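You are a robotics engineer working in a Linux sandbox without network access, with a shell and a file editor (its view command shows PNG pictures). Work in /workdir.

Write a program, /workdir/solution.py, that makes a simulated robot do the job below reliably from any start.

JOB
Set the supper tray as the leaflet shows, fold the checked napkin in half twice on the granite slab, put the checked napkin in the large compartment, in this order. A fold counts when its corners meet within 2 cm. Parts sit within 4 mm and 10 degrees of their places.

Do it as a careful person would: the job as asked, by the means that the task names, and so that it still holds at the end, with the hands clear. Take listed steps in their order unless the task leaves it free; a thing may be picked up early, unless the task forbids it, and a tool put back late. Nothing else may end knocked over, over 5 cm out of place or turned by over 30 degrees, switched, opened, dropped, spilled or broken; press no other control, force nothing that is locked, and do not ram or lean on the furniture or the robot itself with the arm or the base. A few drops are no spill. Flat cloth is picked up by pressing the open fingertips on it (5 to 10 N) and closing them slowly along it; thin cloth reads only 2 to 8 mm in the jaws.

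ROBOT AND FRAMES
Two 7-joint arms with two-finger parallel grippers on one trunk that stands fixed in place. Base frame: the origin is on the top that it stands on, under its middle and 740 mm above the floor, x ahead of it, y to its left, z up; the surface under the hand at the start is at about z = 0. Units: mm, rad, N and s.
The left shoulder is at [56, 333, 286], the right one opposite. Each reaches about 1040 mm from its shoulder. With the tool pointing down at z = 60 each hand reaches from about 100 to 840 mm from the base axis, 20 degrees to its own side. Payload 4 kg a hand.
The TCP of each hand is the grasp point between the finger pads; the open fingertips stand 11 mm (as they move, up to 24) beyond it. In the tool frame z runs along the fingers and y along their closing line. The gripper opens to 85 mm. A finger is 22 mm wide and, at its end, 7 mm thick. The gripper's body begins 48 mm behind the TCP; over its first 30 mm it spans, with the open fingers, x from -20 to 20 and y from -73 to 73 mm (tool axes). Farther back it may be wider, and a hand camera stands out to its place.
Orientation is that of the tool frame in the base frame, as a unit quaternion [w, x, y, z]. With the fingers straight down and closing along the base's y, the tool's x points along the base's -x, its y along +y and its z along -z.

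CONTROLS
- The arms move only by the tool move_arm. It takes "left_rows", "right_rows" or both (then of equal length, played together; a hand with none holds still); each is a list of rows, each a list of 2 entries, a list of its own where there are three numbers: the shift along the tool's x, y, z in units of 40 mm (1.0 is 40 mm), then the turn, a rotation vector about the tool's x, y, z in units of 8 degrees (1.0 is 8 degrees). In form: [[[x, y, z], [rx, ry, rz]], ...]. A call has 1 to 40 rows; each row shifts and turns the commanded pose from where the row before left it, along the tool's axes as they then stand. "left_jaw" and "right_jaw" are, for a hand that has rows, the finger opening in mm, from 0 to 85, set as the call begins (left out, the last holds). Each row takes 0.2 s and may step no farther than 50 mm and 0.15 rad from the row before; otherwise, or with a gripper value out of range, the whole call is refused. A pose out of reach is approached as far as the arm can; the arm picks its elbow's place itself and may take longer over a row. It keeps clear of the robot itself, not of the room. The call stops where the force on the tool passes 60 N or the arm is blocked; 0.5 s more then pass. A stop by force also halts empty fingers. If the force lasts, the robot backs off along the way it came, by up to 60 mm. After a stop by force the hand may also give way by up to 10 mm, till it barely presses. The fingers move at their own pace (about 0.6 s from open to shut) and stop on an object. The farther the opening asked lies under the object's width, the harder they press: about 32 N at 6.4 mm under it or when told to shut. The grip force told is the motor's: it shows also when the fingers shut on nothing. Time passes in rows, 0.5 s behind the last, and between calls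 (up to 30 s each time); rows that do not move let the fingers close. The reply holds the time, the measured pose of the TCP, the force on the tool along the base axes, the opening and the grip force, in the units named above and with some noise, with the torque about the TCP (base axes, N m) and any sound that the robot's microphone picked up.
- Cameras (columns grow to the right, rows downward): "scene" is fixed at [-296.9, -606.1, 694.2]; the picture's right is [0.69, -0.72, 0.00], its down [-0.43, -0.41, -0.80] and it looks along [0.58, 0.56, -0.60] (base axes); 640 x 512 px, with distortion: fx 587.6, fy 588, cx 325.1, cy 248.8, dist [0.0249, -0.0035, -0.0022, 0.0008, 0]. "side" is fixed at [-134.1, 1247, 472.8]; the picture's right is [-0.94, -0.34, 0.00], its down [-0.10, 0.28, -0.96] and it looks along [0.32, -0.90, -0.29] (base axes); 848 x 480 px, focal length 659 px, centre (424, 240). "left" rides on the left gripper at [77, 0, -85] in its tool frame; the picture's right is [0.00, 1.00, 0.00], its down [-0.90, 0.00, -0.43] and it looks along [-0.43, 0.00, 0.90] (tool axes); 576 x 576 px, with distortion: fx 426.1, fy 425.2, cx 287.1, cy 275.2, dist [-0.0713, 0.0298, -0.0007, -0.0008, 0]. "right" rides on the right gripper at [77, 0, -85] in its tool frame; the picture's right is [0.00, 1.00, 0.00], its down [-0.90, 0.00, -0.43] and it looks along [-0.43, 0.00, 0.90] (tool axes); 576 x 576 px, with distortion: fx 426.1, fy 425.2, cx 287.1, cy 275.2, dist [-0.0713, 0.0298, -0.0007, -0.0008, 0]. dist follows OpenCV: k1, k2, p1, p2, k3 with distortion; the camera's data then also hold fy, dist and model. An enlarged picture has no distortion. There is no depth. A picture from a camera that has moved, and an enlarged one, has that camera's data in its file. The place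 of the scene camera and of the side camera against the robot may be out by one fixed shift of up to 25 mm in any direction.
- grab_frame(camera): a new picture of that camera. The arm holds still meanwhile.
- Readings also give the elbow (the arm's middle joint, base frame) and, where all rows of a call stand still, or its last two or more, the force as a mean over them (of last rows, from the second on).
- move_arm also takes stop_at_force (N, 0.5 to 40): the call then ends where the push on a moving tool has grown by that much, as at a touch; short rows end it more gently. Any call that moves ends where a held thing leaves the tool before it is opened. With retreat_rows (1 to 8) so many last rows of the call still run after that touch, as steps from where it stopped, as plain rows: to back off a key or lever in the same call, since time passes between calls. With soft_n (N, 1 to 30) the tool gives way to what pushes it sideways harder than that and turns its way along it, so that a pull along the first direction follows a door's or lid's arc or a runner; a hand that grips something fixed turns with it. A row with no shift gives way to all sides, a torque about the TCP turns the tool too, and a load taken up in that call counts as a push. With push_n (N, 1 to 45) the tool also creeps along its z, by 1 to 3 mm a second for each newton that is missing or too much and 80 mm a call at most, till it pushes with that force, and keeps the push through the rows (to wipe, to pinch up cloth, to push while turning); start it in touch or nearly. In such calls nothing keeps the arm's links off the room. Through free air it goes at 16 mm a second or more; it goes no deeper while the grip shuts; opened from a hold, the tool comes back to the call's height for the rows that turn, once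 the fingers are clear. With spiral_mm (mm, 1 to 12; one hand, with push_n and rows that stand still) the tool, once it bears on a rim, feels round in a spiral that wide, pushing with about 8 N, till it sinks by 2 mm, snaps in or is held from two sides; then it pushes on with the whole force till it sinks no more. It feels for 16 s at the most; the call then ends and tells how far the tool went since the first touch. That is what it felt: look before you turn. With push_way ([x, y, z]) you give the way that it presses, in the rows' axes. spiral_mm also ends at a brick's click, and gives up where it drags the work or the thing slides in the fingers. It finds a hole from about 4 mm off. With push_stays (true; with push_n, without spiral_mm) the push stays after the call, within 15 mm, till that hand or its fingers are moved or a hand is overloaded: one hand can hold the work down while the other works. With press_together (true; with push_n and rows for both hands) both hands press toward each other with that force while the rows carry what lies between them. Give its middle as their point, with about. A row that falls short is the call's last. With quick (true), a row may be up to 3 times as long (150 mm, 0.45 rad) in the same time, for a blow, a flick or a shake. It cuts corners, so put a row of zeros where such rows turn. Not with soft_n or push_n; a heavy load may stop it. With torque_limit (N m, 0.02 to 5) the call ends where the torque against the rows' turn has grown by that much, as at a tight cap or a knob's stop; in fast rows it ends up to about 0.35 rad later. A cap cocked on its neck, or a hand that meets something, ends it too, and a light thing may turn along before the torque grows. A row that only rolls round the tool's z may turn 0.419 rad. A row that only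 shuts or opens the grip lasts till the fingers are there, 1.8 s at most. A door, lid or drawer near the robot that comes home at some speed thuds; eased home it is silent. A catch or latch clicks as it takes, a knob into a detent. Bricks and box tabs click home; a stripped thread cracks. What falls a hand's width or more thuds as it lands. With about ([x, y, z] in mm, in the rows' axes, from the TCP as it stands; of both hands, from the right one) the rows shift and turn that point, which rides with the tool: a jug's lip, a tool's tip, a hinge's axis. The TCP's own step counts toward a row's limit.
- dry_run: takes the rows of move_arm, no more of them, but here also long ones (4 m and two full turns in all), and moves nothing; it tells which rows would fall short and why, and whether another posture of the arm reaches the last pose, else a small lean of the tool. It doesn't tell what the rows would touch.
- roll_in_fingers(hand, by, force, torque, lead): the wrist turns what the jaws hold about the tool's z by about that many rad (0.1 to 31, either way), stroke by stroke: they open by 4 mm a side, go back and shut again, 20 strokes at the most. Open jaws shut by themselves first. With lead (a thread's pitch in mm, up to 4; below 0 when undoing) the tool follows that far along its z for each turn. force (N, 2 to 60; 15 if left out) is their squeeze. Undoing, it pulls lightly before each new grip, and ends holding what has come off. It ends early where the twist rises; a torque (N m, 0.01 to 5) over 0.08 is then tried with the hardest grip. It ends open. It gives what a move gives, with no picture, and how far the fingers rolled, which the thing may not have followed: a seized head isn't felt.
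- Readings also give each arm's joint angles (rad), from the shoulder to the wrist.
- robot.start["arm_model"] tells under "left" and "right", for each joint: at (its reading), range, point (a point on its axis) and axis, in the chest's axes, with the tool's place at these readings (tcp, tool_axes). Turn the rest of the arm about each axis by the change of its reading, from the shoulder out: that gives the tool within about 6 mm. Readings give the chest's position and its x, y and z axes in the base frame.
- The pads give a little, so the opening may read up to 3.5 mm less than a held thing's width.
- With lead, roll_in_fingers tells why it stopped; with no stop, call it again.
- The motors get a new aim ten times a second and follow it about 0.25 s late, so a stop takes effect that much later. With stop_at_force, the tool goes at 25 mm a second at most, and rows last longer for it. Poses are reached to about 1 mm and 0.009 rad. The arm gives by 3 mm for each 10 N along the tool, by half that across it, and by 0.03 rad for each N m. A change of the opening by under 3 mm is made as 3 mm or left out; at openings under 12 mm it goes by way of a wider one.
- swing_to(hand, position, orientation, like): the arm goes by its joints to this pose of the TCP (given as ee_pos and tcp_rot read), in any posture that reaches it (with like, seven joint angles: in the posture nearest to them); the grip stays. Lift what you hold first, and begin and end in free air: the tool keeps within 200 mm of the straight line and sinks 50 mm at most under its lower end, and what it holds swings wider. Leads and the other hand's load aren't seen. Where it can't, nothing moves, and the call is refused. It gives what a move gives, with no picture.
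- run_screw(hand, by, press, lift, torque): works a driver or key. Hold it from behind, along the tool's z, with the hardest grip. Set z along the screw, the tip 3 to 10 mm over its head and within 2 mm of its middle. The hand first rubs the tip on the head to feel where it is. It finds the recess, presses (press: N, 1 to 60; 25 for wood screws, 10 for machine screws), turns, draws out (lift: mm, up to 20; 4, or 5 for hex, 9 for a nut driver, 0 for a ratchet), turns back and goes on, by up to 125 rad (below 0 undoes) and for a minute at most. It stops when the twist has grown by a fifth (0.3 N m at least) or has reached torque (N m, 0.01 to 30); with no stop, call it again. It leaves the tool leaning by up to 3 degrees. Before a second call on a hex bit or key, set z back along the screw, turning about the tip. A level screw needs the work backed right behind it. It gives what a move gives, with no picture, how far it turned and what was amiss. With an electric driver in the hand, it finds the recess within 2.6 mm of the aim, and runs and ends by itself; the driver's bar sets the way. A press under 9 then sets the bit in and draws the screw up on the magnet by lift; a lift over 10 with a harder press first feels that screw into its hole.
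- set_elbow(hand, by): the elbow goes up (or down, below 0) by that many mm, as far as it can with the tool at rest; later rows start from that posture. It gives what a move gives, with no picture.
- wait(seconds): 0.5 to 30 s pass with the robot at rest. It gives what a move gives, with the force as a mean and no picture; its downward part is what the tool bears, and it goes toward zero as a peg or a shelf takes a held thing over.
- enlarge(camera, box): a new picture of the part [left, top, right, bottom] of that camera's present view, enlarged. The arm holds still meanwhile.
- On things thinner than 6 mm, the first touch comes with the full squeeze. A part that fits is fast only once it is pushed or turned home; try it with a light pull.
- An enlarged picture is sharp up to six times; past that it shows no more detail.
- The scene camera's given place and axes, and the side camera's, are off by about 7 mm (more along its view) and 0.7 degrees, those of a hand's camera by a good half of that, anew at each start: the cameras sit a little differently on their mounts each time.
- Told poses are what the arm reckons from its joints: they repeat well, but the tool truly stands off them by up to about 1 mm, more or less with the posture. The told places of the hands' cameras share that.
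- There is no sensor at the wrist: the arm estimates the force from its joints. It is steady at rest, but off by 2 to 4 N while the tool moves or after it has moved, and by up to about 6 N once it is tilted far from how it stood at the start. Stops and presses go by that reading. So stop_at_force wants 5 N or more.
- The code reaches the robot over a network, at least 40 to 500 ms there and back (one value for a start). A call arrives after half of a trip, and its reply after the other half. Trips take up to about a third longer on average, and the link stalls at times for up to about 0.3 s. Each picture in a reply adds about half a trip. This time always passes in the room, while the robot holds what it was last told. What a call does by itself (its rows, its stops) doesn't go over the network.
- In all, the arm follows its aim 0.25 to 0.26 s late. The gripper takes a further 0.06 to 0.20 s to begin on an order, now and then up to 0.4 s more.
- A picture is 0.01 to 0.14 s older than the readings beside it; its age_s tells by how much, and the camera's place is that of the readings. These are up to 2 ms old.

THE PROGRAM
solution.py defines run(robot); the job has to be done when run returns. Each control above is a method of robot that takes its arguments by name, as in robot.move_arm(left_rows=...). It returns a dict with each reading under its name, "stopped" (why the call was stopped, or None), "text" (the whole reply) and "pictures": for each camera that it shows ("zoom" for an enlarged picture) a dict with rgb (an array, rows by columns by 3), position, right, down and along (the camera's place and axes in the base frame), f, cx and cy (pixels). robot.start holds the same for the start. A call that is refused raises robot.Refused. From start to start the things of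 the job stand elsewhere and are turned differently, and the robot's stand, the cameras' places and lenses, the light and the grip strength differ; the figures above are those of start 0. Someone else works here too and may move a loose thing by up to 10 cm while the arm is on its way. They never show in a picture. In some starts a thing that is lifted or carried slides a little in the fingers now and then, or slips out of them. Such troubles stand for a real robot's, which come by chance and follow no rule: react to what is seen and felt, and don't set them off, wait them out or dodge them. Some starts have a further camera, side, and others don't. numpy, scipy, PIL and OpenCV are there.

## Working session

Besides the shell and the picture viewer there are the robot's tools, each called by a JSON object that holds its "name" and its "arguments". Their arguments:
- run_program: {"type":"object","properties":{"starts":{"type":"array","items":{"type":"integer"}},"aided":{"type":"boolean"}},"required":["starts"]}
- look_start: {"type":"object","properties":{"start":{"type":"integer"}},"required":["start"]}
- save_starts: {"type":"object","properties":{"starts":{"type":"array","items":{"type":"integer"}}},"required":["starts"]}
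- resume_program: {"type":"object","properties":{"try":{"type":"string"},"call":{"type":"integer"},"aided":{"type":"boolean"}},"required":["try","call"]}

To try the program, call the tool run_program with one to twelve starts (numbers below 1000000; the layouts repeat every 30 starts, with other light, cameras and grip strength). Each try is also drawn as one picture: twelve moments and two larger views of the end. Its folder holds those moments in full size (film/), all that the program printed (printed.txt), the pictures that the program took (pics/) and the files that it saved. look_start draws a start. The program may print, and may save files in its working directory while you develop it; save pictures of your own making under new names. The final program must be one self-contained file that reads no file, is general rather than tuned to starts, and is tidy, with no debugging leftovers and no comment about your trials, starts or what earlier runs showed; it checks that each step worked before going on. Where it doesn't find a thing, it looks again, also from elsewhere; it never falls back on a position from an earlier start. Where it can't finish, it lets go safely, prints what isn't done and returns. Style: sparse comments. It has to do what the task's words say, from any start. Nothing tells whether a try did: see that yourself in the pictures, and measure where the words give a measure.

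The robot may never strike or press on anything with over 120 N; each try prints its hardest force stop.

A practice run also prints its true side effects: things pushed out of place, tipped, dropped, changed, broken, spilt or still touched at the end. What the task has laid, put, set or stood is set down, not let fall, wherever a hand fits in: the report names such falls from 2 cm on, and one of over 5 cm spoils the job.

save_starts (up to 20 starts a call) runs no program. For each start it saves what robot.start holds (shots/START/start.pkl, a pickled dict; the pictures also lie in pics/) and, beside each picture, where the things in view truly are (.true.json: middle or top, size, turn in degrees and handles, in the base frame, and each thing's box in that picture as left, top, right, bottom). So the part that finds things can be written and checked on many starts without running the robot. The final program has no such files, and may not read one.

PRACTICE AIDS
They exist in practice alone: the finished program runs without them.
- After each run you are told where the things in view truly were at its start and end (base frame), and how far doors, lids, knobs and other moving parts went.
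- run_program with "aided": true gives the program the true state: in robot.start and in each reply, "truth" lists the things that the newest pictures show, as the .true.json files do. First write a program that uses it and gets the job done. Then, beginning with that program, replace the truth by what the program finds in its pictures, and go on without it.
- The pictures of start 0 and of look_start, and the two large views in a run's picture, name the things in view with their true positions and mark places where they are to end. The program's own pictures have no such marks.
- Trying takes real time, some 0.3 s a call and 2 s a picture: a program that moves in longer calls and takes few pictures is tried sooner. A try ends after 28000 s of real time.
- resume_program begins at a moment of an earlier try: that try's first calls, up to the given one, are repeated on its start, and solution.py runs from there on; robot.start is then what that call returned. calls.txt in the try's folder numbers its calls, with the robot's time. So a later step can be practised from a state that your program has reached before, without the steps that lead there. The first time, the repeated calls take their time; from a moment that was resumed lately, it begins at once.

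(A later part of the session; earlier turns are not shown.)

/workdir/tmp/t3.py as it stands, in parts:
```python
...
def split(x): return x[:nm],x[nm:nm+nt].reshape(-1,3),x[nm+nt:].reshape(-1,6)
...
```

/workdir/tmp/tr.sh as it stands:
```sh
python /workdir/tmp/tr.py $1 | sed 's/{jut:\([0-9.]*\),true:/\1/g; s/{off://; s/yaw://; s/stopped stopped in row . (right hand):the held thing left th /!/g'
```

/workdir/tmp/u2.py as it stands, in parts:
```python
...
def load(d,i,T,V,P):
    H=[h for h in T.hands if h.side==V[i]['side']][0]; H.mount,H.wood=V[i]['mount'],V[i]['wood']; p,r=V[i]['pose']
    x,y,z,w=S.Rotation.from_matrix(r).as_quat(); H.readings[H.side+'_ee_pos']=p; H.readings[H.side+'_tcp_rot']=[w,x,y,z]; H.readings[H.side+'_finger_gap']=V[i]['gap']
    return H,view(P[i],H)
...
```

```bash
cd /workdir; for n in 067 069 070 071; do echo "== $n"; bash tmp/tr.sh $n; done; cat tmp/tr.py; ls dev; ls old
```

```text
== 067
16920 0 g1.6 one [-1,8] [3,6] t26 | g2.0 two [-2,3] [-1,3] [-8,5] sp 9 t33 | f-91 g3.2 end [0,-5] [0,-7] [8,-8] sp 11 t28 [-7,2],ext:89,[159,160]} 
16952 2 g1.5 one [-4,5] [1,4] t26 | g2.1 two [2,6] [3,2] [-3,2] sp 6 t31 | f-91 g2.7 end [-2,-9] [-2,-7] [3,-9] sp 9 t29 [-6,3],ext:91,[160,160]} 
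16988 8 g1.5 one [-4,6] [1,4] t26 | g1.9 two [3,7] [1,2] [-5,2] sp 9 t32 | f-91 g2.7 end [-1,-8] [-1,-5] [4,-6] sp 8 t28 [-6,2],ext:91,[158,160]} 
17021 11 g1.6 one [-2,6] [2,5] t26 | g2.0 two [1,5] [2,1] [-5,1] sp 7 t30 | f-91 g2.8 end [-1,-6] [-1,-3] [4,-5] sp 6 t28 [-6,2],ext:90,[159,161]} 
17053 13 g1.6 one [-1,10] [-6,10] t25 | g1.9 two [-6,1] [1,2] [-9,-6] sp 13 t30 | f-91 g2.9 end [6,-1] [1,-5] [11,2] sp 12 t30 [-5,5],ext:90,[159,157]} 
17089 19 g1.6 one [0,3] [10,1] t26 | !!g2.4 two [12,3] [4,-13] [0,-3] sp 18 t34 | f-91 g3.1 end [-6,2] [1,9] [3,-2] sp 11 t50 [-6,3],ext:95,FLAP:1,[159,162]} 
17121 21 g1.4 one [0,6] [4,5] t26 | g2.2 two [2,1] [-3,-5] [-9,-1] sp 11 t32 | f-91 g2.9 end [2,-2] [5,1] [9,-3] sp 9 t23 [-2,2],ext:98,[159,161]} 
17137 7 g1.5 one [-4,4] [5,2] t26 | g2.0 two [-2,5] [7,5] [1,7] sp 9 t28 | f-90 g2.8 end [2,-5] [-4,-9] [2,-11] sp 11 t28 [0,5],ext:92,[159,160]} 
17183 23 g1.7 one [-6,7] [-3,6] t25 | g1.9 two [3,9] [3,7] [-4,3] sp 9 t34 | f-91 g2.9 end [-2,-9] [-3,-9] [3,-5] sp 9 t37 [-1,3],ext:89,[158,158]} 
17205 15 g1.7 one [1,5] [9,4] t26 | g2.0 two [1,0] [1,-5] [-4,3] sp 9 t32 | f-91 g2.9 end [1,0] [2,4] [6,-5] sp 10 t41 [-2,6],ext:96,FLAP:1,[159,160]} 
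17240 20 g1.7 one [-2,5] [5,4] t26 | g2.0 two [-1,5] [5,4] [-1,6] sp 6 t29 | f-91 g3.1 end [1,-5] [-2,-8] [3,-10] sp 10 t25 [-4,3],ext:88,[158,160]} 
17267 17 g1.5 one [-3,4] [5,3] t26 | g2.0 two [-2,5] [7,5] [1,7] sp 9 t28 | f-91 g2.8 end [3,-5] [-5,-7] [0,-8] sp 9 t27 [-3,7],ext:91,[160,161]} 
== 069
17283 3 g1.6 one [-7,-1] [11,-3] t27 | g11.2 g2.8 two [1,-6] [19,3] [12,-4] sp 20 t37 | f-91 g1.9 f-90 g2.5 end [-4,-1] [10,-16] [1,-8] sp 21 t36 [-7,6],ext:98,[164,161]} 
17314 4 g1.6 one [-3,3] [8,2] t27 | g2.3 two [5,-3] [-1,-11] [-4,0] sp 11 t41 | f-90 g1.6 f-90 g3.2 end [3,-11] [1,-22] [15,-18] sp 23 t37 [6,3],ext:89,FLAP:1,[162,158]} 
17345 5 g1.5 one [-3,3] [7,2] t27 | g2.0 two [9,2] [12,-4] [5,3] sp 13 t36 | f-90 g2.8 end [2,-9] [-1,-13] [8,-1] sp 15 t35 [3,-3],ext:89,FLAP:1,[158,161]} 
17371 1 g1.4 one [-6,2] [9,-1] t27 | g2.2 two [-2,-5] [7,2] [-1,-7] sp 12 t33 | f-91 g2.9 end [-2,1] [7,-6] [-4,2] sp 14 t34 [-7,-7],ext:90,[160,160]} 
17406 6 g1.6 one [-2,2] [9,0] t27 | g2.0 two [3,3] [8,-1] [6,10] sp 12 t69 | !f-91 g2.9 end [2,-5] [6,-12] [18,-5] sp 19 t53 [8,-4],ext:92,[159,154]} 
17439 9 g1.6 one [-4,4] [7,1] t27 | g2.0 two [7,4] [7,-5] [4,3] sp 9 t45 | f-91 g2.9 end [5,-6] [-2,-6] [4,-1] sp 8 t49 [0,-5],ext:92,[160,160]} 
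17472 12 g1.5 one [-3,3] [8,1] t27 | g2.0 two [-2,-3] [2,3] [-6,-5] sp 11 t38 | f-91 g2.8 end [-2,2] [3,0] [-6,5] sp 10 t30 [-7,5],ext:91,[157,161]} 
17512 22 g1.5 one [-9,2] [5,-1] t26 | g2.0 two [1,9] [5,-3] [6,3] sp 13 t42 | f-91 g3.3 end [9,-1] [0,-5] [8,-4] sp 10 t34 [6,-1],ext:97,FLAP:1,[159,156]} 
17546 26 g1.5 one [-5,4] [5,1] t26 | !g1.9 two [1,4] [9,-9] [6,-2] sp 15 t38 | f-90 g2.7 end [4,2] [-5,-8] [3,1] sp 13 t44 [3,-4],ext:89,FLAP:1,[154,163]} 
17564 14 g1.6 one [-5,0] [13,-2] t27 | g10.0 g2.4 two [-2,-4] [24,-9] [15,-12] sp 26 t39 | f-91 g1.9 f-91 g2.9 end [-3,3] [-3,-14] [-7,-3] sp 17 t42 [-8,3],ext:96,[165,163]} 
17596 16 g1.5 one [-6,1] [11,-1] t27 | g2.0 two [5,7] [8,1] [8,12] sp 14 t70 | f-91 g3.2 end [9,-6] [7,-13] [20,-13] sp 24 t48 [13,3],ext:96,FLAP:1,[158,163]} 
17638 28 g1.6 one [-6,1] [10,-2] t27 | g2.1 two [5,5] [6,-8] [6,4] sp 13 t49 | f-91 g3.1 end [5,-5] [-5,-8] [8,0] sp 15 t35 [0,-4],ext:85,[163,153]} 
== 070
17643 3 g1.6 one [-5,7] [0,4] t25 | g2.0 two [-3,5] [8,-4] [4,-2] sp 14 t39 | f-90 g3.2 end [5,3] [0,-8] [3,-1] sp 12 t39 [4,-2],ext:94,FLAP:1,[157,161]} 
17674 4 g1.5 one [-6,6] [1,3] t25 | !g1.9 two [-1,7] [8,-7] [6,-3] sp 17 t39 | f-90 g3.0 end [5,2] [-7,-4] [0,2] sp 13 t40 [2,-2],ext:95,FLAP:1,[172,161]} 
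17705 5 g1.6 one [-4,4] [4,3] t25 | g1.9 two [1,3] [8,-16] [5,-11] sp 20 t37 | f-90 g3.2 end [4,1] [-13,-5] [-8,2] sp 18 t42 [0,-1],ext:87,FLAP:1,[152,162]} 
17731 1 g1.7 one [-2,7] [2,4] t24 | g2.0 two [-3,1] [7,-6] [2,-3] sp 12 t38 | f-91 g3.3 end [1,3] [-5,-7] [2,1] sp 12 t34 [4,-5],ext:91,[160,162]} 
17766 6 g1.6 one [-2,6] [4,4] t25 | g2.0 two [0,1] [8,-12] [2,-7] sp 15 t37 | f-91 g2.8 end [1,-1] [-7,-7] [-1,3] sp 12 t35 [6,-5],ext:88,[161,162]} 
17799 9 g1.4 one [-2,5] [7,2] t27 | g2.2 two [8,5] [3,-15] [1,-4] sp 21 t42 | f-91 g2.9 end [4,-5] [-12,-2] [0,3] sp 16 t32 [5,-5],ext:96,[166,160]} 
17847 27 g1.6 one [-3,6] [2,4] t25 | g2.0 two [-2,2] [9,-7] [4,-3] sp 14 t39 | f-90 g2.9 end [2,2] [-5,-8] [1,0] sp 12 t40 [5,-5],ext:89,FLAP:1,[155,162]} 
17879 29 g1.5 one [0,7] [3,5] t25 | g1.9 two [-1,0] [10,-12] [3,-7] sp 16 t39 | f-90 g2.7 end [0,0] [-8,-10] [-2,2] sp 13 t35 [3,-5],ext:89,[162,160]} 
17906 26 g1.5 one [9,6] [16,3] t28 | g1.9 two [0,-9] [5,-33] [4,-16] sp 33 t32 | f-90 g3.0 end [-9,-2] [-32,-7] [-12,2] sp 33 t29 [5,-4],ext:96,[168,162]} 
17924 14 g1.5 one [-3,5] [5,2] t26 | g2.0 two [-1,2] [5,-11] [2,-4] sp 14 t39 | f-91 g2.8 end [2,3] [-7,-4] [0,2] sp 11 t48 [2,-2],ext:84,FLAP:1,[149,161]} 
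17956 16 g1.4 one [-6,0] [9,-1] t27 | g2.2 two [2,6] [10,-4] [10,7] sp 13 t53 | f-91 g2.9 end [4,-3] [-1,-10] [12,-1] sp 16 t47 [5,-4],ext:87,[161,160]} 
17998 28 g1.5 one [-2,3] [9,0] t27 | g2.0 two [0,0] [3,-19] [3,-8] sp 19 t46 | f-91 g2.9 end [0,-1] [-16,-4] [-2,3] sp 16 t45 [7,-5],ext:97,[164,158]} 
== 071
18003 3 g1.6 one [9,5] [16,2] t28 | g2.0 two [2,-8] [10,-14] [7,3] sp 17 t35 | f-91 g2.8 end [-8,-3] [-12,-10] [10,-3] sp 23 t32 [3,-7],ext:88,[159,160]} 
18031 1 g1.6 one [-2,6] [4,4] t25 | g2.0 two [0,1] [7,-14] [2,-8] sp 17 t40 | f-91 g2.8 end [0,-1] [-11,-8] [-4,3] sp 14 t39 [3,-6],ext:89,[162,162]} 
18064 4 g1.6 one [-4,7] [-3,6] t25 | g2.0 two [-2,3] [8,-7] [2,-8] sp 14 t39 | f-90 g2.8 end [3,3] [-3,-7] [-3,4] sp 12 t38 [3,-2],ext:93,FLAP:1,[175,161]} 
18096 6 g1.8 one [-3,7] [3,4] t24 | g2.1 two [0,3] [7,-12] [2,-8] sp 17 t39 | f-91 g2.8 end [2,2] [-10,-2] [-4,6] sp 13 t38 [3,-1],ext:89,FLAP:1,[155,159]} 
18125 5 g1.6 one [-4,3] [7,1] t27 | g2.4 two [0,0] [7,-14] [5,-6] sp 16 t53 | f-91 g3.2 end [2,-2] [-11,-5] [0,1] sp 13 t49 [0,-5],ext:87,[160,158]} 
18159 9 g1.6 one [-4,2] [9,-1] t27 | g2.0 two [2,2] [6,-15] [5,-5] sp 17 t49 | f-91 g2.9 end [2,-1] [-11,-7] [1,-1] sp 14 t54 [0,-4],ext:86,FLAP:1,[150,159]} 
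18206 26 g1.9 one [3,15] [23,-5] t27 | g1.9 two [-14,0] [9,-12] [13,12] sp 30 t33 | f-90 g3.2 end [-2,9] [-5,-16] [19,-8] sp 27 t30 [4,-5],ext:89,[160,160]} 
18224 14 g1.5 one [-1,7] [4,4] t25 | g2.1 two [-2,1] [6,-16] [0,-12] sp 19 t54 | f-91 g2.7 end [4,-2] [-11,-7] [-3,1] sp 16 t51 [1,-7],ext:90,[159,163]} 
18262 22 g1.6 one [-1,5] [5,4] t26 | g2.0 two [-1,-1] [6,-16] [2,-9] sp 17 t53 | f-90 g2.9 end [0,-1] [-11,-4] [-3,4] sp 12 t43 [0,-4],ext:86,[159,159]} 
18286 16 g1.5 one [-2,6] [5,3] t26 | !g2.0 two [0,1] [7,-11] [2,-4] sp 14 t38 | !!f-91 g3.2 end [0,-2] [-7,-8] [-1,4] sp 13 t38 [4,-7],ext:89,[161,159]} 
18312 12 g1.6 one [-1,4] [6,3] t27 | g2.1 two [0,-1] [7,-13] [3,-6] sp 15 t41 | f-91 g3.2 end [0,-1] [-9,-6] [0,2] sp 12 t38 [-1,-5],ext:88,FLAP:1,[160,160]} 
18358 28 g1.5 one [0,7] [3,5] t25 | g1.9 two [-1,-1] [8,-15] [2,-11] sp 17 t37 | f-91 g2.7 end [0,1] [-11,-5] [-5,5] sp 13 t34 [5,-5],ext:91,[159,164]} 
import sys, glob, re
for d in sorted(glob.glob(f'/workdir/runs/{sys.argv[1]}_*')):
    out = ''
    for l in open(d + '/log.txt'):
        if not l.startswith('LOC'): continue
        l = l[4:].strip().replace(', ', ',').replace("'", '').replace(': ', ':'); w = l.split()
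        if w[0] == 'variant': out += ('\n   ' if '{' in l else d[-5:] + ' ') + w[1] + ' '
        elif w[0] in ('one', 'two'): out += l.split(' {')[0] + ' | '
        elif w[0] == 'shut': out += 'g' + w[1] + ' '
        elif w[0] == 'trace': out += '<' + l[6:] + '> '
        elif w[0] == 'drag': out += 'd'
        elif w[0] == 'facing': out += 'f' + w[1] + ' '
        elif w[0] in ('drawn', 'laid', 'end'): out += l.replace('size:', '').replace('drawn ', '') + ' '
        elif w[0] in ('trouble', 'dbg', 'stopped'): out += l[:int(sys.argv[2]) if len(sys.argv) > 2 else 60] + ' '
    print(out)
    for l in open(d + '/printed.txt'):
        if 'Error' in l: print('   ', l.strip())
a_motion.py
b_view.py
c_cloth.py
d_parts.py
e_setting.py
f_table.py
g_napkin.py
h_run.py
kin_test.py
v1.py
w0.py
w1.py
w10.py
w11.py
w2.py
w3.py
w4.py
w5.py
w6.py
w7.py
w8.py
w9.py
wq.py
x1.py
x10.py
x11.py
x12.py
x13.py
x14.py
x15.py
x16.py
x17.py
x18.py
x19.py
x2.py
x20.py
x21.py
x22.py
x3.py
x4.py
x5.py
x6.py
x7.py
x8.py
x9.py
xl.py
xlib.py
xm.py
xn.py
xp.py
y0.py
y1.py
y2.py
y3.py
y4.py
y5.py
y6.py
yq.py
z0.py
z1.py
z2.py
z3.py
z4.py
z5.py
z6.py
a_motion_0.py
a_motion_v1.py
b_view_v1.py
f_table_0.py
g_napkin_dev.py
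g_napkin_v2.py
v61
v64
v67
v71
```

```bash
cd /workdir; cat dev/xp.py; cat dev/xn.py; cat dev/w0.py; cat dev/h_run.py; grep -n "^[A-Z_, ]* = " dev/[a-f]_*.py
```

```text
NAMES = dict(cup='soup cup', cover='soup cup cover', dish='relish dish', salt='salt pot', pepper='pepper pot', spoon='beech soup spoon')
COUNT = [0]; LAST = {}; HELD = [None]; TAG = ['']
_logged2 = Hand.call
def tpose(n):
    t = TRUTH[NAMES[n]]; return at(t['centre'], t['foot_top_z'][0]), turn(UP, t['yaw'] + 90)
def _watch(self, control, **k):
    try: r = _logged2(self, control, **k)
    except self.robot.Refused as e: log('LOC refused', control, e); raise
    COUNT[0] += 1
    if r.get('stopped') and 'stop_at_force' not in k: log('LOC stopped', r['stopped'])
    if 'spiral_mm' in k: log('LOC spiral', [l for l in r['text'].split('\n') if 'spiral' in l or 'touch' in l or 'felt' in l])
    for n, t in TRUTH.items():
        if 'centre' not in t or n in ('empanada', 'checked napkin'): continue
        s = np.array([*t['centre'], t.get('yaw', 0), t.get('tilt', 0)], float)
        if HELD[0] and n == NAMES[HELD[0]]: pass
        elif n in LAST and (norm((s - LAST[n])[:3]) > 2.5 or s[4] - LAST[n][4] > 3): log('LOC moved', n, LAST[n], s, 'call', COUNT[0], control, self.pose[0])
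        LAST[n] = s
    return r
Hand.call = _watch
_picture = Hand.picture
def _tagged(self):
    v = _picture(self)
    with open('views.pkl', 'ab') as f: pickle.dump(dict(tag=TAG[0], call=COUNT[0], side=self.side, pose=self.pose, gap=self.gap, mount=self.mount, wood=self.wood, truth=dict(TRUTH), tray=self.room.tray), f)
    return v
Hand.picture = _tagged
def trace(owner, name, show=None, tag=True):
    f = getattr(owner, name) if owner else globals()[name]
    def g(*a, **k):
        old = TAG[0]; part = next((x for x in a if isinstance(x, Part)), None) or next((x.part for x in a if isinstance(x, Move)), None)
        if tag: TAG[0] = name + (' ' + part.name if part else '')
        if name == 'put': HELD[0] = part.name
        try: r = f(*a, **k)
        except Trouble as e: log('LOC trouble in', name, e); raise
        finally:
            TAG[0] = old
            if name == 'put': HELD[0] = None
        if show:
            text = show(r, part, *a)
            if text is not None: log('LOC', name, part.name if part else '', text, '#%d' % COUNT[0])
        return r
    setattr(owner, name, g) if owner else globals().__setitem__(name, g)
def err(part): return (part.pose[0] - tpose(part.name)[0]) if NAMES[part.name] in TRUTH else None
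trace(Table, 'overview'); trace(Table, 'use', lambda r, p, T, h: (h.side, T.room.tray, h.mount) if r else None)
trace(Table, 'survey', lambda r, p, T, o: ([l[0] for l in T.room.leaflets], [(q.name, q.pose[0][:2]) for q in T.parts]))
trace(Table, 'look_for'); trace(Table, 'take', lambda r, p, T, m: None if r else (r, m.hand.gap, err(p))); trace(Table, 'put', lambda r, p, T, m: None if r else r)
trace(Table, 'sits', lambda r, p, T, h, _, *x: (bool(r), 'off', (p.pose[0] - T.place_of(p))[:2], 'true', NAMES[p.name] in TRUTH and (tpose(p.name)[0] - T.place_of(p, np.array([*TRUTH['supper tray']['centre'][:2], TRUTH['supper tray']['yaw'] + 90])), TRUTH[NAMES[p.name]]['tilt'], TRUTH[NAMES[p.name]]['yaw'])))
trace(Table, 'see_tray', lambda r, p, T, v, span: r - T.room.tray if norm(r - T.room.tray) > 3 or norm(r - T.room.tray) == 0 else None, False)
trace(Hand, 'travel', None, False)
trace(None, 'plan_move', lambda r, p, *a: None if r else 'none')

import os, time, pickle
from itertools import combinations
np.set_printoptions(precision=1, suppress=True, linewidth=200)
LOG = open('log.txt', 'a')
def log(*a): print(*a, file=LOG, flush=True)
def start_no(): return int(os.getcwd().split('start')[-1].split('_')[0])
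_call = Hand.call
TRUTH = {}
def _logged(self, control, **k):
    t = time.time()
    r = _call(self, control, **k); h = self.side
    for x in r.get('truth', []): TRUTH[x['name']] = x
    if h+'_ee_pos' in r:
        known = ('_ee_pos','_tcp_rot','_ft_force','_torque','_finger_gap','_grasp_force','_joint angles','_elbow','chest','time','joints allow','mean force','stops so far')
        extra = [l[:200] for l in r['text'].split('\n') if not any(x in l.split(':')[0] for x in known)]
        log('%.1f' % r['time'], control, h, {a: (len(v) if 'rows' in a and not isinstance(v, int) else v) for a, v in k.items() if a not in ('hand','position','orientation','like')}, '->', r[h+'_ee_pos'], 'F', r[h+'_ft_force'], 'T', r[h+'_torque'], 'gap', r[h+'_finger_gap'], r[h+'_grasp_force'], 'q', np.round(r[h+'_joint angles'], 2).tolist(), extra or '', 'real %.1f' % (time.time()-t))
    return r
Hand.call = _logged
def zoom_at(H, cam, P, size):
    c = H.robot.start['pictures'].get(cam)
    if c is None:
        f = sorted(__import__('glob').glob('/workdir/runs/*_start%d/pics/000_%s.json' % (start_no(), cam)))[0]; c = __import__('json').load(open(f)); c['rgb'] = cv2.imread(f[:-4] + 'png')
    d = np.array(P, float) - c['position']; z = d @ c['along']
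    u, v = c['cx'] + c['f']*(d @ c['right'])/z, c['cy'] + c['f']*(d @ c['down'])/z
    h, w = c['rgb'].shape[:2]; a = min(w/2, size/2*c['f']/z); b = a*h/w
    u = np.clip(u, a, w-a); v = np.clip(v, b, h-b)
    return H.call('enlarge', camera=cam, box=[int(x) for x in (u-a, v-b, u+a, v+b)])['pictures']['zoom']
def own(): return np.array(TRUTH['checked napkin']['own_corners'])
def setup(robot, sides=('right',)):
    for x in robot.start['truth']: TRUTH[x['name']] = x
    slab = np.array(TRUTH['granite slab']['top']); tray = slab + [-14, 370, 0]
    room = Room(); room.tray = np.array([tray[0], tray[1], -1.0]); room.leaflets = [(at(np.array(TRUTH['leaflet']['centre']) - [96, -2, 0], 0), -1.0, 212) if 'leaflet' in TRUTH else (at(tray + [193, 46, 0], 0), -1.0, 232), (at(tray + [193, 820, 0], 0), -1.0, 235)]
    for n, r, h in (('soup cup', 42, 68), ('soup cup cover', 42, 34), ('salt pot', 17, 54), ('pepper pot', 17, 54), ('relish dish', 26, 32)):
        if n in TRUTH: room.posts[n] = [(TRUTH[n]['centre'][:2], r, h)]
    rd = dict(robot.start); hands = {s: Hand(robot, rd, room, s) for s in ('left', 'right')}
    L = hands['left']; L.travel([L.cartesian([118, 420, 350, 0, 0, 0])])
    H = hands['right']; b = heading(H.chain.base - tray)
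    views = [H.look_at(at(tray, 12), 440, [b + o + d for d in (0, -20, 20, -40, 40)], raise_by=6) for o in (-80, 0, 80)]
    room.tray, H.mount, q = fit_tray(views, room.tray, H.mount, True)
    log('calibrated', room.tray, H.mount.round(2).tolist(), q)
    pickle.dump(H.mount, open('mount.pkl', 'wb'))
    return hands, slab
def look_cloth(H, near, dist, tag, z=9.5):
    V = H.look_at(at(near, z), dist, [89, 179, 269, 359]); O = see_napkin(V, at(near, z))
    log('PIC', tag, 'size', O.size, 'whole', O.whole)
    return O
class Fr:
    def __init__(s, K1, u, v, order): s.K1, s.u, s.v, s.order = at(K1, 0), u, v, list(order)
    def P(s, a, b): return s.K1 + a*s.u + b*s.v
    def n(s, f): return np.sin(np.radians(f))*s.u + np.cos(np.radians(f))*s.v
    def hd(s, f): return heading(s.n(f))
    def note(s, tag):
        t = TRUTH['checked napkin']; c = own()[s.order]
        L = np.array([[round((k - s.K1) @ s.u), round((k - s.K1) @ s.v), k[2]] for k in c]).astype(int)
        log('LOC', tag, L.tolist(), 'top', int(t['top_z']), t['lies_open'], (L[0]-L[2])[:2].tolist(), (L[1]-L[3])[:2].tolist(), 'sp', int(max(norm(a-b) for a, b in combinations(c, 2)))); return c
def track5(pts, flip, z0):
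    out = []
    for p, h, hd, t, *r in pts:
        R = turn(np.cross(UP, way(hd)), t) @ turn(way(hd), r[0] if r else 0) @ tool(hd + flip)
        out.append((at(p, z0 + h) - TIP*R[:, 2], R))
    return out
def rollpath(F, g, end, D, phi1, h, k, last, tilt, t0=0, tend=30, roll=0, rise=45, hend=12, hd0=0):
    D0 = norm(at(end - g, 0)); f0 = np.degrees(np.arctan2((end-g) @ F.u, (end-g) @ F.v))
    pts = [(g, 0, F.hd(hd0), t0, roll), (g + 0.3*rise*F.n(0), 0.6*rise, F.hd(hd0*0.7 + k*phi1*0.3), t0 + (tilt-t0)*0.6, roll*0.6), (g + 0.9*rise*F.n(phi1/2), rise, F.hd(hd0*0.3 + k*phi1*0.7), tilt, roll*0.3), (g + D*F.n(phi1), 30 + (h-20), F.hd(k*phi1), tilt)]
    for s in np.linspace(0, 1, 7)[1:]:
        f = phi1 + (f0-phi1)*s
        pts.append((g + (D + (D0-D)*s)*F.n(f), h if s < 0.9 else hend, F.hd(k*phi1*(1-s) + last*s), min(tilt, tend + 45*(1-s))))
    return pts
def pinch(H, pose, jaw, force=7, lift=0.0):
    p, R = pose; p = p + (TIP - reach_of_tips(jaw))*R[:, 2] + lift*UP
    H.move([(p + 2*UP, R)], step=20, jaw=jaw)
    H.stay(3, push_n=force)
    H.stay(2, push_n=force, jaw=0)
    log('pinched', H.gap)
def release(H, v, kind, z0, opening=22):
    H.stay(1, jaw=opening)
    p, R = H.pose
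    if kind == 0:
        H.move([(p + 8*UP - 12*R[:, 2], R), (p - 25*R[:, 2] + 70*UP, R)], step=25)
    else:
        low = (hand_points(int(opening))[:40*3] @ R.T + p)[:, 2].min()
        low = (hand_points(int(opening)) @ R.T + p)[:, 2].min()
        p = p + (z0 + 1.5 - low)*UP
        H.move([(p, R), (p + kind*v, R), (p + (kind + 10)*v + 70*UP, R)], step=12)
import json
def rec(kind, **k):
    with open('rec.jsonl', 'a') as f: print(json.dumps(dict(kind=kind, **k), default=lambda x: np.round(np.asarray(x, float), 1).tolist()), file=f)
def loc(F): return np.array([[(k - F.K1) @ F.u, (k - F.K1) @ F.v, k[2]] for k in own()[F.order]])
def roll2(F, g, end, D, P):
    phi, h, k, last, tilt, rise, hd0 = (P[x] for x in 'phi h k last tilt rise hd0'.split()); t0 = P.get('t0', 0)
    D0 = norm(at(end - g, 0)); f0 = np.degrees(np.arctan2((end-g) @ F.u, (end-g) @ F.v)); y1 = k*phi - hd0
    pts = [(g, 0, F.hd(hd0), t0), (g + 0.3*rise*F.n(hd0), 0.6*rise, F.hd(hd0*0.7 + y1*0.3), t0 + (tilt-t0)*0.6), (g + 0.9*rise*F.n((phi + hd0)/2), rise, F.hd(hd0*0.3 + y1*0.7), tilt), (g + D*F.n(phi), 10 + h, F.hd(y1), tilt, P['roll']*0.5)]
    for s in np.linspace(0, 1, 7)[1:]:
        f = phi + (f0-phi)*s; b = np.sin(np.pi*s)
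        pts.append((g + (D + (D0-D)*s + P['bulge']*b)*F.n(f), h if s < 0.9 else P.get('hend', 12), F.hd(k*phi*(1-s) + last*s - hd0 + P['ymid']*b), min(tilt, P.get('tend', 30) + 45*(1-s)), P['roll']*(b if s > 0.5 else 0.5 + b/2)))
    return pts
def pinch2(H, F, inner, hd, flip, jaw, dh, force, still, ztop):
    """inner: where the inner finger's face stands."""
    n = way(hd); tl = lambda g: -np.degrees(np.arcsin(min(dh/max(g, 14), 0.14)))
    p, R = track5([(inner - jaw/2*n, -dh/2, hd, tl(jaw))], flip, ztop)[0]
    p = p + (TIP - reach_of_tips(jaw))*R[:, 2]
    H.move([(p + 2*UP, R)], step=20, jaw=jaw, settle=1)
    H.stay(3, push_n=force)
    gs = [jaw] + [g for g in np.arange(jaw - 8, 13, -8)] + [0]
    for g0, g1 in zip(gs, gs[1:]):
        R = H.pose[1]
        shift = R.T @ (n*(g0 - g1)/2*still*(1 if g1 else 0.5)) - [0, 0, reach_of_tips(g1) - reach_of_tips(g0)]
        spin = R.T @ np.cross(UP, n)*(tl(g1) - tl(g0))
        H.rows([[(shift/40).tolist(), (spin/8).tolist()], STILL], jaw=g1, push_n=force)
    log('pinched', H.gap)
def feasible(H, W, gap=0):
    if os.environ.get("DBG"): log("feas", H.room.clearance(W, gap, ("table",)), H.chain.follow(H.joints[None], subdivide(H.pose, W, 40)), H.joints.round(2).tolist())
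    return H.room.clearance(W, gap, ('table',)) > 5 and H.chain.follow(H.joints[None], subdivide(H.pose, W, 40))[0] < 0.97
def errs(F, tag, **k):
    L = loc(F); log('LOC', tag, L[:, :2].round().astype(int).tolist(), 'top', int(TRUTH['checked napkin']['top_z']), (L[0]-L[2])[:2].round().astype(int).tolist(), (L[1]-L[3])[:2].round().astype(int).tolist(),
        'sp', int(max(norm((a-b)[:2]) for a, b in combinations(L, 2))), k or ''); rec(tag, K=L, **k); return L
def rub(H, p, d, force, z=10.5, jaw=0):
    d = at(d, 0); hd = heading(d)
    path = lambda f: [(at(p, z + 45 + TIP), tool(hd + f)), (at(p, z + 3 + TIP), tool(hd + f)), (at(p + d, z + TIP), tool(hd + f)), (at(p + d, z + 45 + TIP), tool(hd + f))]
    b = H.easiest([(abs(H.polar(path(f)[0])[3] - H.polar(H.pose)[3])/900, path(f)) for f in (0, 90, 180, -90)], jaw, spare=('table',))
    if b is None: log('LOC unreachable rub'); return
    W = b[1]; H.travel(W, jaw=jaw); H.move(W[1:2], step=25); H.stay(3, push_n=force); q, R = H.pose
    H.move([(q + d, R)], step=6, push_n=force, settle=1); q, R = H.pose
    H.move([(q + 45*UP, R)], step=25)
def straddle(H, pose, jaw, force):
    p, R = pose; p = p + (TIP - reach_of_tips(jaw))*R[:, 2]
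    H.move([(p + 2*UP, R)], step=20, jaw=jaw, settle=1); H.stay(3, push_n=force)
    gs = [jaw] + [g for g in np.arange(jaw - 12, 13, -12)] + [0]
    for g0, g1 in zip(gs, gs[1:]):
        H.rows([[[0, 0, -(reach_of_tips(g1) - reach_of_tips(g0))/40], [0, 0, 0]], STILL], jaw=g1, push_n=force)
    log('pinched', H.gap)

def setup2(robot):
    for x in robot.start['truth']: TRUTH[x['name']] = x
    T = Table(robot); T.slab = T.room.slab = np.array(TRUTH['granite slab']['top']); tray = T.slab + [-14, 370, 0]; room = T.room
    room.tray = np.array([tray[0], tray[1], -1.0]); room.leaflets = [(at(tray + [193, 46, 0], 0), -1.0), (at(tray + [193, 820, 0], 0), -1.0)]
    for p in T.parts:
        if NAMES[p.name] in TRUTH: T.note(p, tpose(p.name))
    return T
def spread(): return int(round(max(norm((a - b)[:2]) for a, b in combinations(own(), 2))))
ri = lambda x: np.round(x).astype(int).tolist()
def _note(N, tag, **k):
    if 'checked napkin' not in TRUTH: log('LOC', tag, k); return
    C = own(); v, w = N.inward, N.aside
    if not hasattr(N, 'order'):
        o = sorted(range(4), key=lambda i: C[i] @ v); N.order = sorted(o[:2], key=lambda i: C[i] @ w) + sorted(o[2:], key=lambda i: C[i] @ w)
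    K1, K2, K3, K4 = C[N.order] @ np.array([v, w]).T
    if tag == 'end': k['off'] = ri((at(TRUTH['checked napkin']['centre'], 0) - N.room.on_tray(COMPARTMENT))[:2]); k['ext'] = ri(np.abs((N.outline.corners - N.room.on_tray(COMPARTMENT)) @ turn(UP, N.room.tray[2]))[:, :2].max())
    if tag in ('two', 'end') and see_flap(N.view, N.outline) is not None: k['FLAP'] = 1
    if tag in ('one', 'two', 'end'): k['size'] = ri(N.outline.size)
    one = spread() > 150
    log('LOC', tag, *(() if tag == 'flat' else (ri(K1 - K3), ri(K2 - K4)) if one else (ri(K1 - K3), ri(K2 - K3), ri(K4 - K3), 'sp', spread())), 't%d' % TRUTH['checked napkin']['top_z'], k or '')
    rec(tag, K=C[N.order], **k)
_expect = Napkin.expect
def _expect2(N, *sides):
    N.count = getattr(N, 'count', 0) + 1
    if N.count > 1: _note(N, ('one', 'two', 'end')[min(N.count, 4) - 2])
    return _expect(N, *sides)
Napkin.expect = _expect2
_survey = Napkin.survey
def _survey2(N):
    _survey(N); _note(N, 'flat', hand=N.hand.side)
Napkin.survey = _survey2
_look = Napkin.look
def _look2(N, near, dist=470):
    N.table.use(N.hand); TAG[0] = {380: 'two', 330: 'end'}.get(dist, 'flat' if N.level == CLOTH else 'one'); r = _look(N, near, dist); TAG[0] = ''; return r
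Napkin.look = _look2
_carry = Napkin.carry
INCARRY = [False]
def _carry2(N, *a, **k):
    INCARRY[0] = True
    try: return _carry(N, *a, **k)
    finally: INCARRY[0] = False
Napkin.carry = _carry2
_stay = Hand.stay
def _stay2(H, count=1, **k):
    r = _stay(H, count, **k)
    if INCARRY[0] and k.get('jaw') == 0: log('LOC shut', H.gap)
    return r
Hand.stay = _stay2
_easiest = Hand.easiest
def _e(H, options, gap, spare=(), margin=4.0):
    r = _easiest(H, options, gap, spare, margin)
    if r is None and len(options) < 9:
        for o in options[:1] + options[-1:]: log('LOC dbg', H.side, 'clear', [round(H.room.clearance([p], gap, spare)) for p in o[1]], 'strain', [round(H.chain.plan(o[1][:i + 1], H.joints)[1], 2) for i in range(len(o[1]))], o[1][0][0].round())
    if r and 'tray' in spare: log('LOC facing', round(heading(r[1][-1][0] - r[1][-6][0])))
    return r
Hand.easiest = _e
_use0 = Table.use
def _use1(T, hand):
    v = _use0(T, hand)
    if v and hand.wood is None: hand.wood = wood_colour(v)
    return v
Table.use = _use1


def run(robot):
    table = Table(robot)
    napkin = Napkin(table)
    steps = [("look over the table", table.get_bearings)]
    steps += [(f"set the {part.name}", partial(table.set_part, part)) for part in table.parts]
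    steps += [("check the tray", table.check), ("fold the napkin", napkin.first_fold),
              ("fold it again", napkin.second_fold), ("put it in the large compartment", napkin.put_away)]
    for done, (_, step) in enumerate(steps):
        try:
            step()
        except (Trouble, robot.Refused) as trouble:
            print(f"Stopped: {trouble}. Not done:", ", ".join(name for name, _ in steps[done:]))
            break
    else:
        print("The tray is set and the folded napkin lies in it.")
    for hand in table.hands:
        with suppress(Trouble, robot.Refused):
            hand.let_go()
            hand.park()
dev/a_motion.py:11:UP = np.array([0.0, 0.0, 1.0])
dev/a_motion.py:12:TOOL_DOWN = np.diag([-1.0, 1.0, -1.0])
dev/a_motion.py:13:STILL = [[0.0, 0.0, 0.0], [0.0, 0.0, 0.0]]
dev/a_motion.py:14:TIP = 24.0  # closed fingertips beyond the TCP
dev/a_motion.py:15:CAMERA = np.array([77.0, 0.0, -85.0])
dev/a_motion.py:16:MOUNT_GIVE = (2.5, 2.5, 7.0, 0.3, 0.3, 0.3)
dev/a_motion.py:17:CAMERA_AXES = Rotation.from_matrix(np.array([[0, 1, 0], [-0.903, 0, -0.43], [-0.43, 0, 0.903]]).T).as_matrix()
dev/a_motion.py:20:TRAY = (165.0, 140.0, 18.0)
dev/a_motion.py:21:TRAY_FLOOR, TRAY_WALL, RING_TOP = 6.0, 6.0, 16.2
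dev/a_motion.py:22:RINGS = {"cup": (105.0, 88.0, 36.4), "dish": (105.0, 5.0, 27.0),
dev/a_motion.py:24:WALLS = [(162, 0, 3, 140), (-162, 0, 3, 140), (0, 137, 165, 3), (0, -137, 165, 3),
dev/a_motion.py:26:SPOON_PLACE = (-61.0, -107.0)
dev/a_motion.py:27:COMPARTMENT = (-56.0, 31.0)
dev/a_motion.py:28:SLAB, SLAB_TOP = 193.0, 8.0  # half its side, and its top
dev/a_motion.py:29:NAPKIN, CLOTH = 323.0, 9.5  # its side, and its top on the slab
dev/a_motion.py:30:CLUTTER_TOP = 36.0
dev/a_motion.py:31:LEAFLET = 210  # half its width
dev/e_setting.py:6:    LEVELS = np.array([34.0, 50.0, 76.0, 92.0, 120.0, 170.0])
```

```bash
cd /workdir; ls shots | wc -l; python - <<'E'
import json,glob,numpy as np
seen={}
for d in sorted(glob.glob('shots/*')):
    s=int(d.split('/')[-1]); 
    if s%30 in seen: continue
    T={}
    for f in glob.glob(d+'/pics/*.true.json'):
        j=json.load(open(f))
        for t in (j if isinstance(j,list) else j.get('things',j.get('truth',[]))): T[t['name']]=t
    if 'checked napkin' in T and 'granite slab' in T:
        seen[s%30]=1
        c=np.array(T['checked napkin']['own_corners']); sl=np.array(T['granite slab']['top'])
        print(s%30, sl[:2].round(), (c[:,:2]-sl[:2]).round().astype(int).tolist(), [k for k in T if 'leaf' in k] and np.round(T['leaflet']['centre'][:2]))
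E
grep -h "LOC flat" runs/067_*/log.txt runs/070_*/log.txt | cut -c1-80 | sort | uniq -c; cat dev/w11.py; cat tmp/chk.sh
```

```text
40
0 [ 371. -240.] [[-162, 171], [-169, -152], [154, -166], [161, 158]] [646. 176.]
1 [ 371. -806.] [[-162, 172], [-169, -152], [154, -166], [161, 158]] [ 646. -390.]
10 [ 371. -169.] [[-162, 171], [-169, -153], [154, -166], [161, 157]] [646. 247.]
11 [ 371. -240.] [[-162, 171], [-169, -152], [154, -166], [161, 158]] [646. 176.]
12 [ 371. -593.] [[-162, 171], [-169, -153], [154, -166], [161, 157]] [ 646. -178.]
13 [ 406. -205.] [[-162, 172], [-169, -152], [154, -165], [161, 158]] [682. 233.]
14 [ 371. -806.] [[-162, 172], [-169, -152], [154, -166], [161, 158]] [ 646. -390.]
15 [ 371. -240.] [[-162, 171], [-169, -152], [154, -166], [161, 158]] [646. 176.]
16 [ 371. -806.] [[-162, 172], [-169, -152], [154, -166], [161, 158]] [ 646. -390.]
17 [ 371. -169.] [[-162, 171], [-169, -153], [154, -166], [161, 157]] [646. 247.]
18 [ 371. -240.] [[-162, 171], [-169, -152], [154, -166], [161, 158]] [646. 176.]
19 [ 371. -240.] [[-162, 171], [-169, -152], [154, -166], [161, 158]] [646. 176.]
2 [ 371. -169.] [[-162, 171], [-169, -153], [154, -166], [161, 157]] [646. 247.]
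20 [ 406. -205.] [[-162, 172], [-169, -152], [154, -165], [161, 158]] [682. 211.]
21 [ 371. -240.] [[-162, 171], [-169, -152], [154, -166], [161, 158]] [646. 176.]
22 [ 371. -593.] [[-162, 171], [-169, -153], [154, -166], [161, 157]] [ 646. -178.]
23 [ 371. -523.] [[-162, 171], [-169, -152], [154, -166], [161, 158]] [ 646. -107.]
24 [ 371. -169.] [[-162, 171], [-169, -153], [154, -166], [161, 157]] [646. 247.]
25 [ 406. -205.] [[-162, 172], [-169, -152], [154, -165], [161, 158]] [682. 211.]
26 [ 371. -593.] [[-162, 171], [-169, -153], [154, -166], [161, 157]] [ 646. -178.]
27 [ 371. -593.] [[-162, 171], [-169, -153], [154, -166], [161, 157]] [ 646. -178.]
28 [ 371. -806.] [[-162, 172], [-169, -152], [154, -166], [161, 158]] [ 646. -390.]
29 [ 371. -593.] [[-162, 171], [-169, -153], [154, -166], [161, 157]] [ 646. -178.]
3 [ 371. -593.] [[-162, 171], [-169, -153], [154, -166], [161, 157]] [ 646. -178.]
4 [ 371. -593.] [[-162, 171], [-169, -153], [154, -166], [161, 157]] [ 646. -178.]
5 [ 371. -593.] [[-162, 171], [-169, -153], [154, -166], [161, 157]] [ 646. -178.]
6 [ 371. -806.] [[-162, 172], [-169, -152], [154, -166], [161, 158]] [ 646. -390.]
7 [ 406. -134.] [[-162, 171], [-169, -152], [154, -166], [161, 158]] [682. 282.]
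8 [ 371. -169.] [[-162, 171], [-169, -153], [154, -166], [161, 157]] [646. 247.]
9 [ 371. -806.] [[-162, 172], [-169, -152], [154, -166], [161, 158]] [ 650. -391.]
     12 LOC flat t11 {'hand': 'right', 'front': False}
     12 LOC flat t11 {'hand': 'right', 'front': True}

_reach = Hand.reach
def _reach2(H, options, jaw, spare=()):
    path = _reach(H, options, jaw, spare)
    if INCARRY[0] and jaw < 60:
        tips = [p + TIP * r[:, 2] for p, r in path]
        lay = 'tray' in spare
        log('LOC path', H.side, len(path), tips[4].round())
        f = unit(at(tips[4] - tips[1], 0)); s = np.cross(UP, f)
        for i in range(4, len(path)):
            p, r = path[i]; back = -r[:, 2]; x = r[:, 0] * np.sign(r[:, 0] @ s)
            if lay and i > 9: f = unit(at(tips[-1] - tips[-5], 0)); s = np.cross(UP, f)
            elif lay: f = -unit(at(tips[4] - tips[1], 0)); s = np.cross(UP, f)
            x = r[:, 0] * np.sign(r[:, 0] @ s)
            log('LOC   ', i, ri([(tips[i] - tips[4]) @ f, (tips[i] - tips[4]) @ s, tips[i][2]]), 'tilt', ri(np.degrees(np.arctan2(back @ f, back[2]))), 'roll', ri(np.degrees(np.arcsin(back @ s))), 'edge yaw', ri(np.degrees(np.arctan2(-x @ f, x @ s))), 'up', ri(np.degrees(np.arcsin(x[2]))))
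    return path
Hand.reach = _reach2
def run(robot):
    T = setup2(robot); N = Napkin(T)
    try: N.first_fold(); N.second_fold(); N.put_away()
    except Trouble as e: log('LOC trouble', e)
#!/bin/bash
cd /workdir; for s in "$@"; do ( python tmp/mock.py $s >/dev/null 2>tmp/err_$s.txt; echo "$s $(grep -h -E 'LOC (trouble|facing)' tmp/mk_start$s/log.txt | cut -c5- | sed "s,\[.*t11,,;s,t11,," | tr '\n' ' ') $(tail -1 tmp/err_$s.txt)"; rm -rf tmp/mk_start$s tmp/err_$s.txt ) & while [ $(jobs -r | wc -l) -ge 2 ]; do sleep 0.2; done; done; wait
```

```bash
cd /workdir/tmp; cat tagm.py; python tagm.py 070 6 260 two,end; cp m1.png m070.png; python tagm.py 067 6 260 two; cp m1.png m067.png
```

```text
import sys,glob,pickle,cv2,numpy as np; sys.path.insert(0,'/workdir/tmp'); from mont import mont
run,cols,size=sys.argv[1],int(sys.argv[2]),int(sys.argv[3]); tags=sys.argv[4].split(','); only=sys.argv[5:]; ims=[];lb=[]
for d in sorted(glob.glob('/workdir/runs/%s_*'%run),key=lambda d:int(d.split('start')[1])):
    if only and not any(d.endswith(o) for o in only): continue
    V=[]
    with open(d+'/views.pkl','rb') as f:
        while True:
            try: V.append(pickle.load(f))
            except EOFError: break
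    P=[p for p in sorted(glob.glob(d+'/pics/*.png'),key=lambda p:int(p.split('/')[-1].split('_')[0])) if '/000_' not in p]; Hd=[p for p in P if p.endswith(('left.png','right.png'))]; Z=[p for p in P if p.endswith('zoom.png')]
    for t in tags:
        fs=[Z[int(t[1:])]] if t[0]=='#' and int(t[1:])<len(Z) else Z if t=='zoom' else [p for p,v in zip(Hd,V) if v['tag']==t]
        for p in fs:
            im=cv2.imread(p); h,w=im.shape[:2]; im=im[:,(w-h)//2:(w+h)//2] if w>h else im[:440,68:508] if t not in('shut','held','lift','c-shut') else im
            ims.append(cv2.resize(im,(size,size),interpolation=cv2.INTER_AREA)); lb.append(d.split('start')[1]+' '+t)
mont(ims,'/workdir/tmp/m1.png',cols,1,lb)
```

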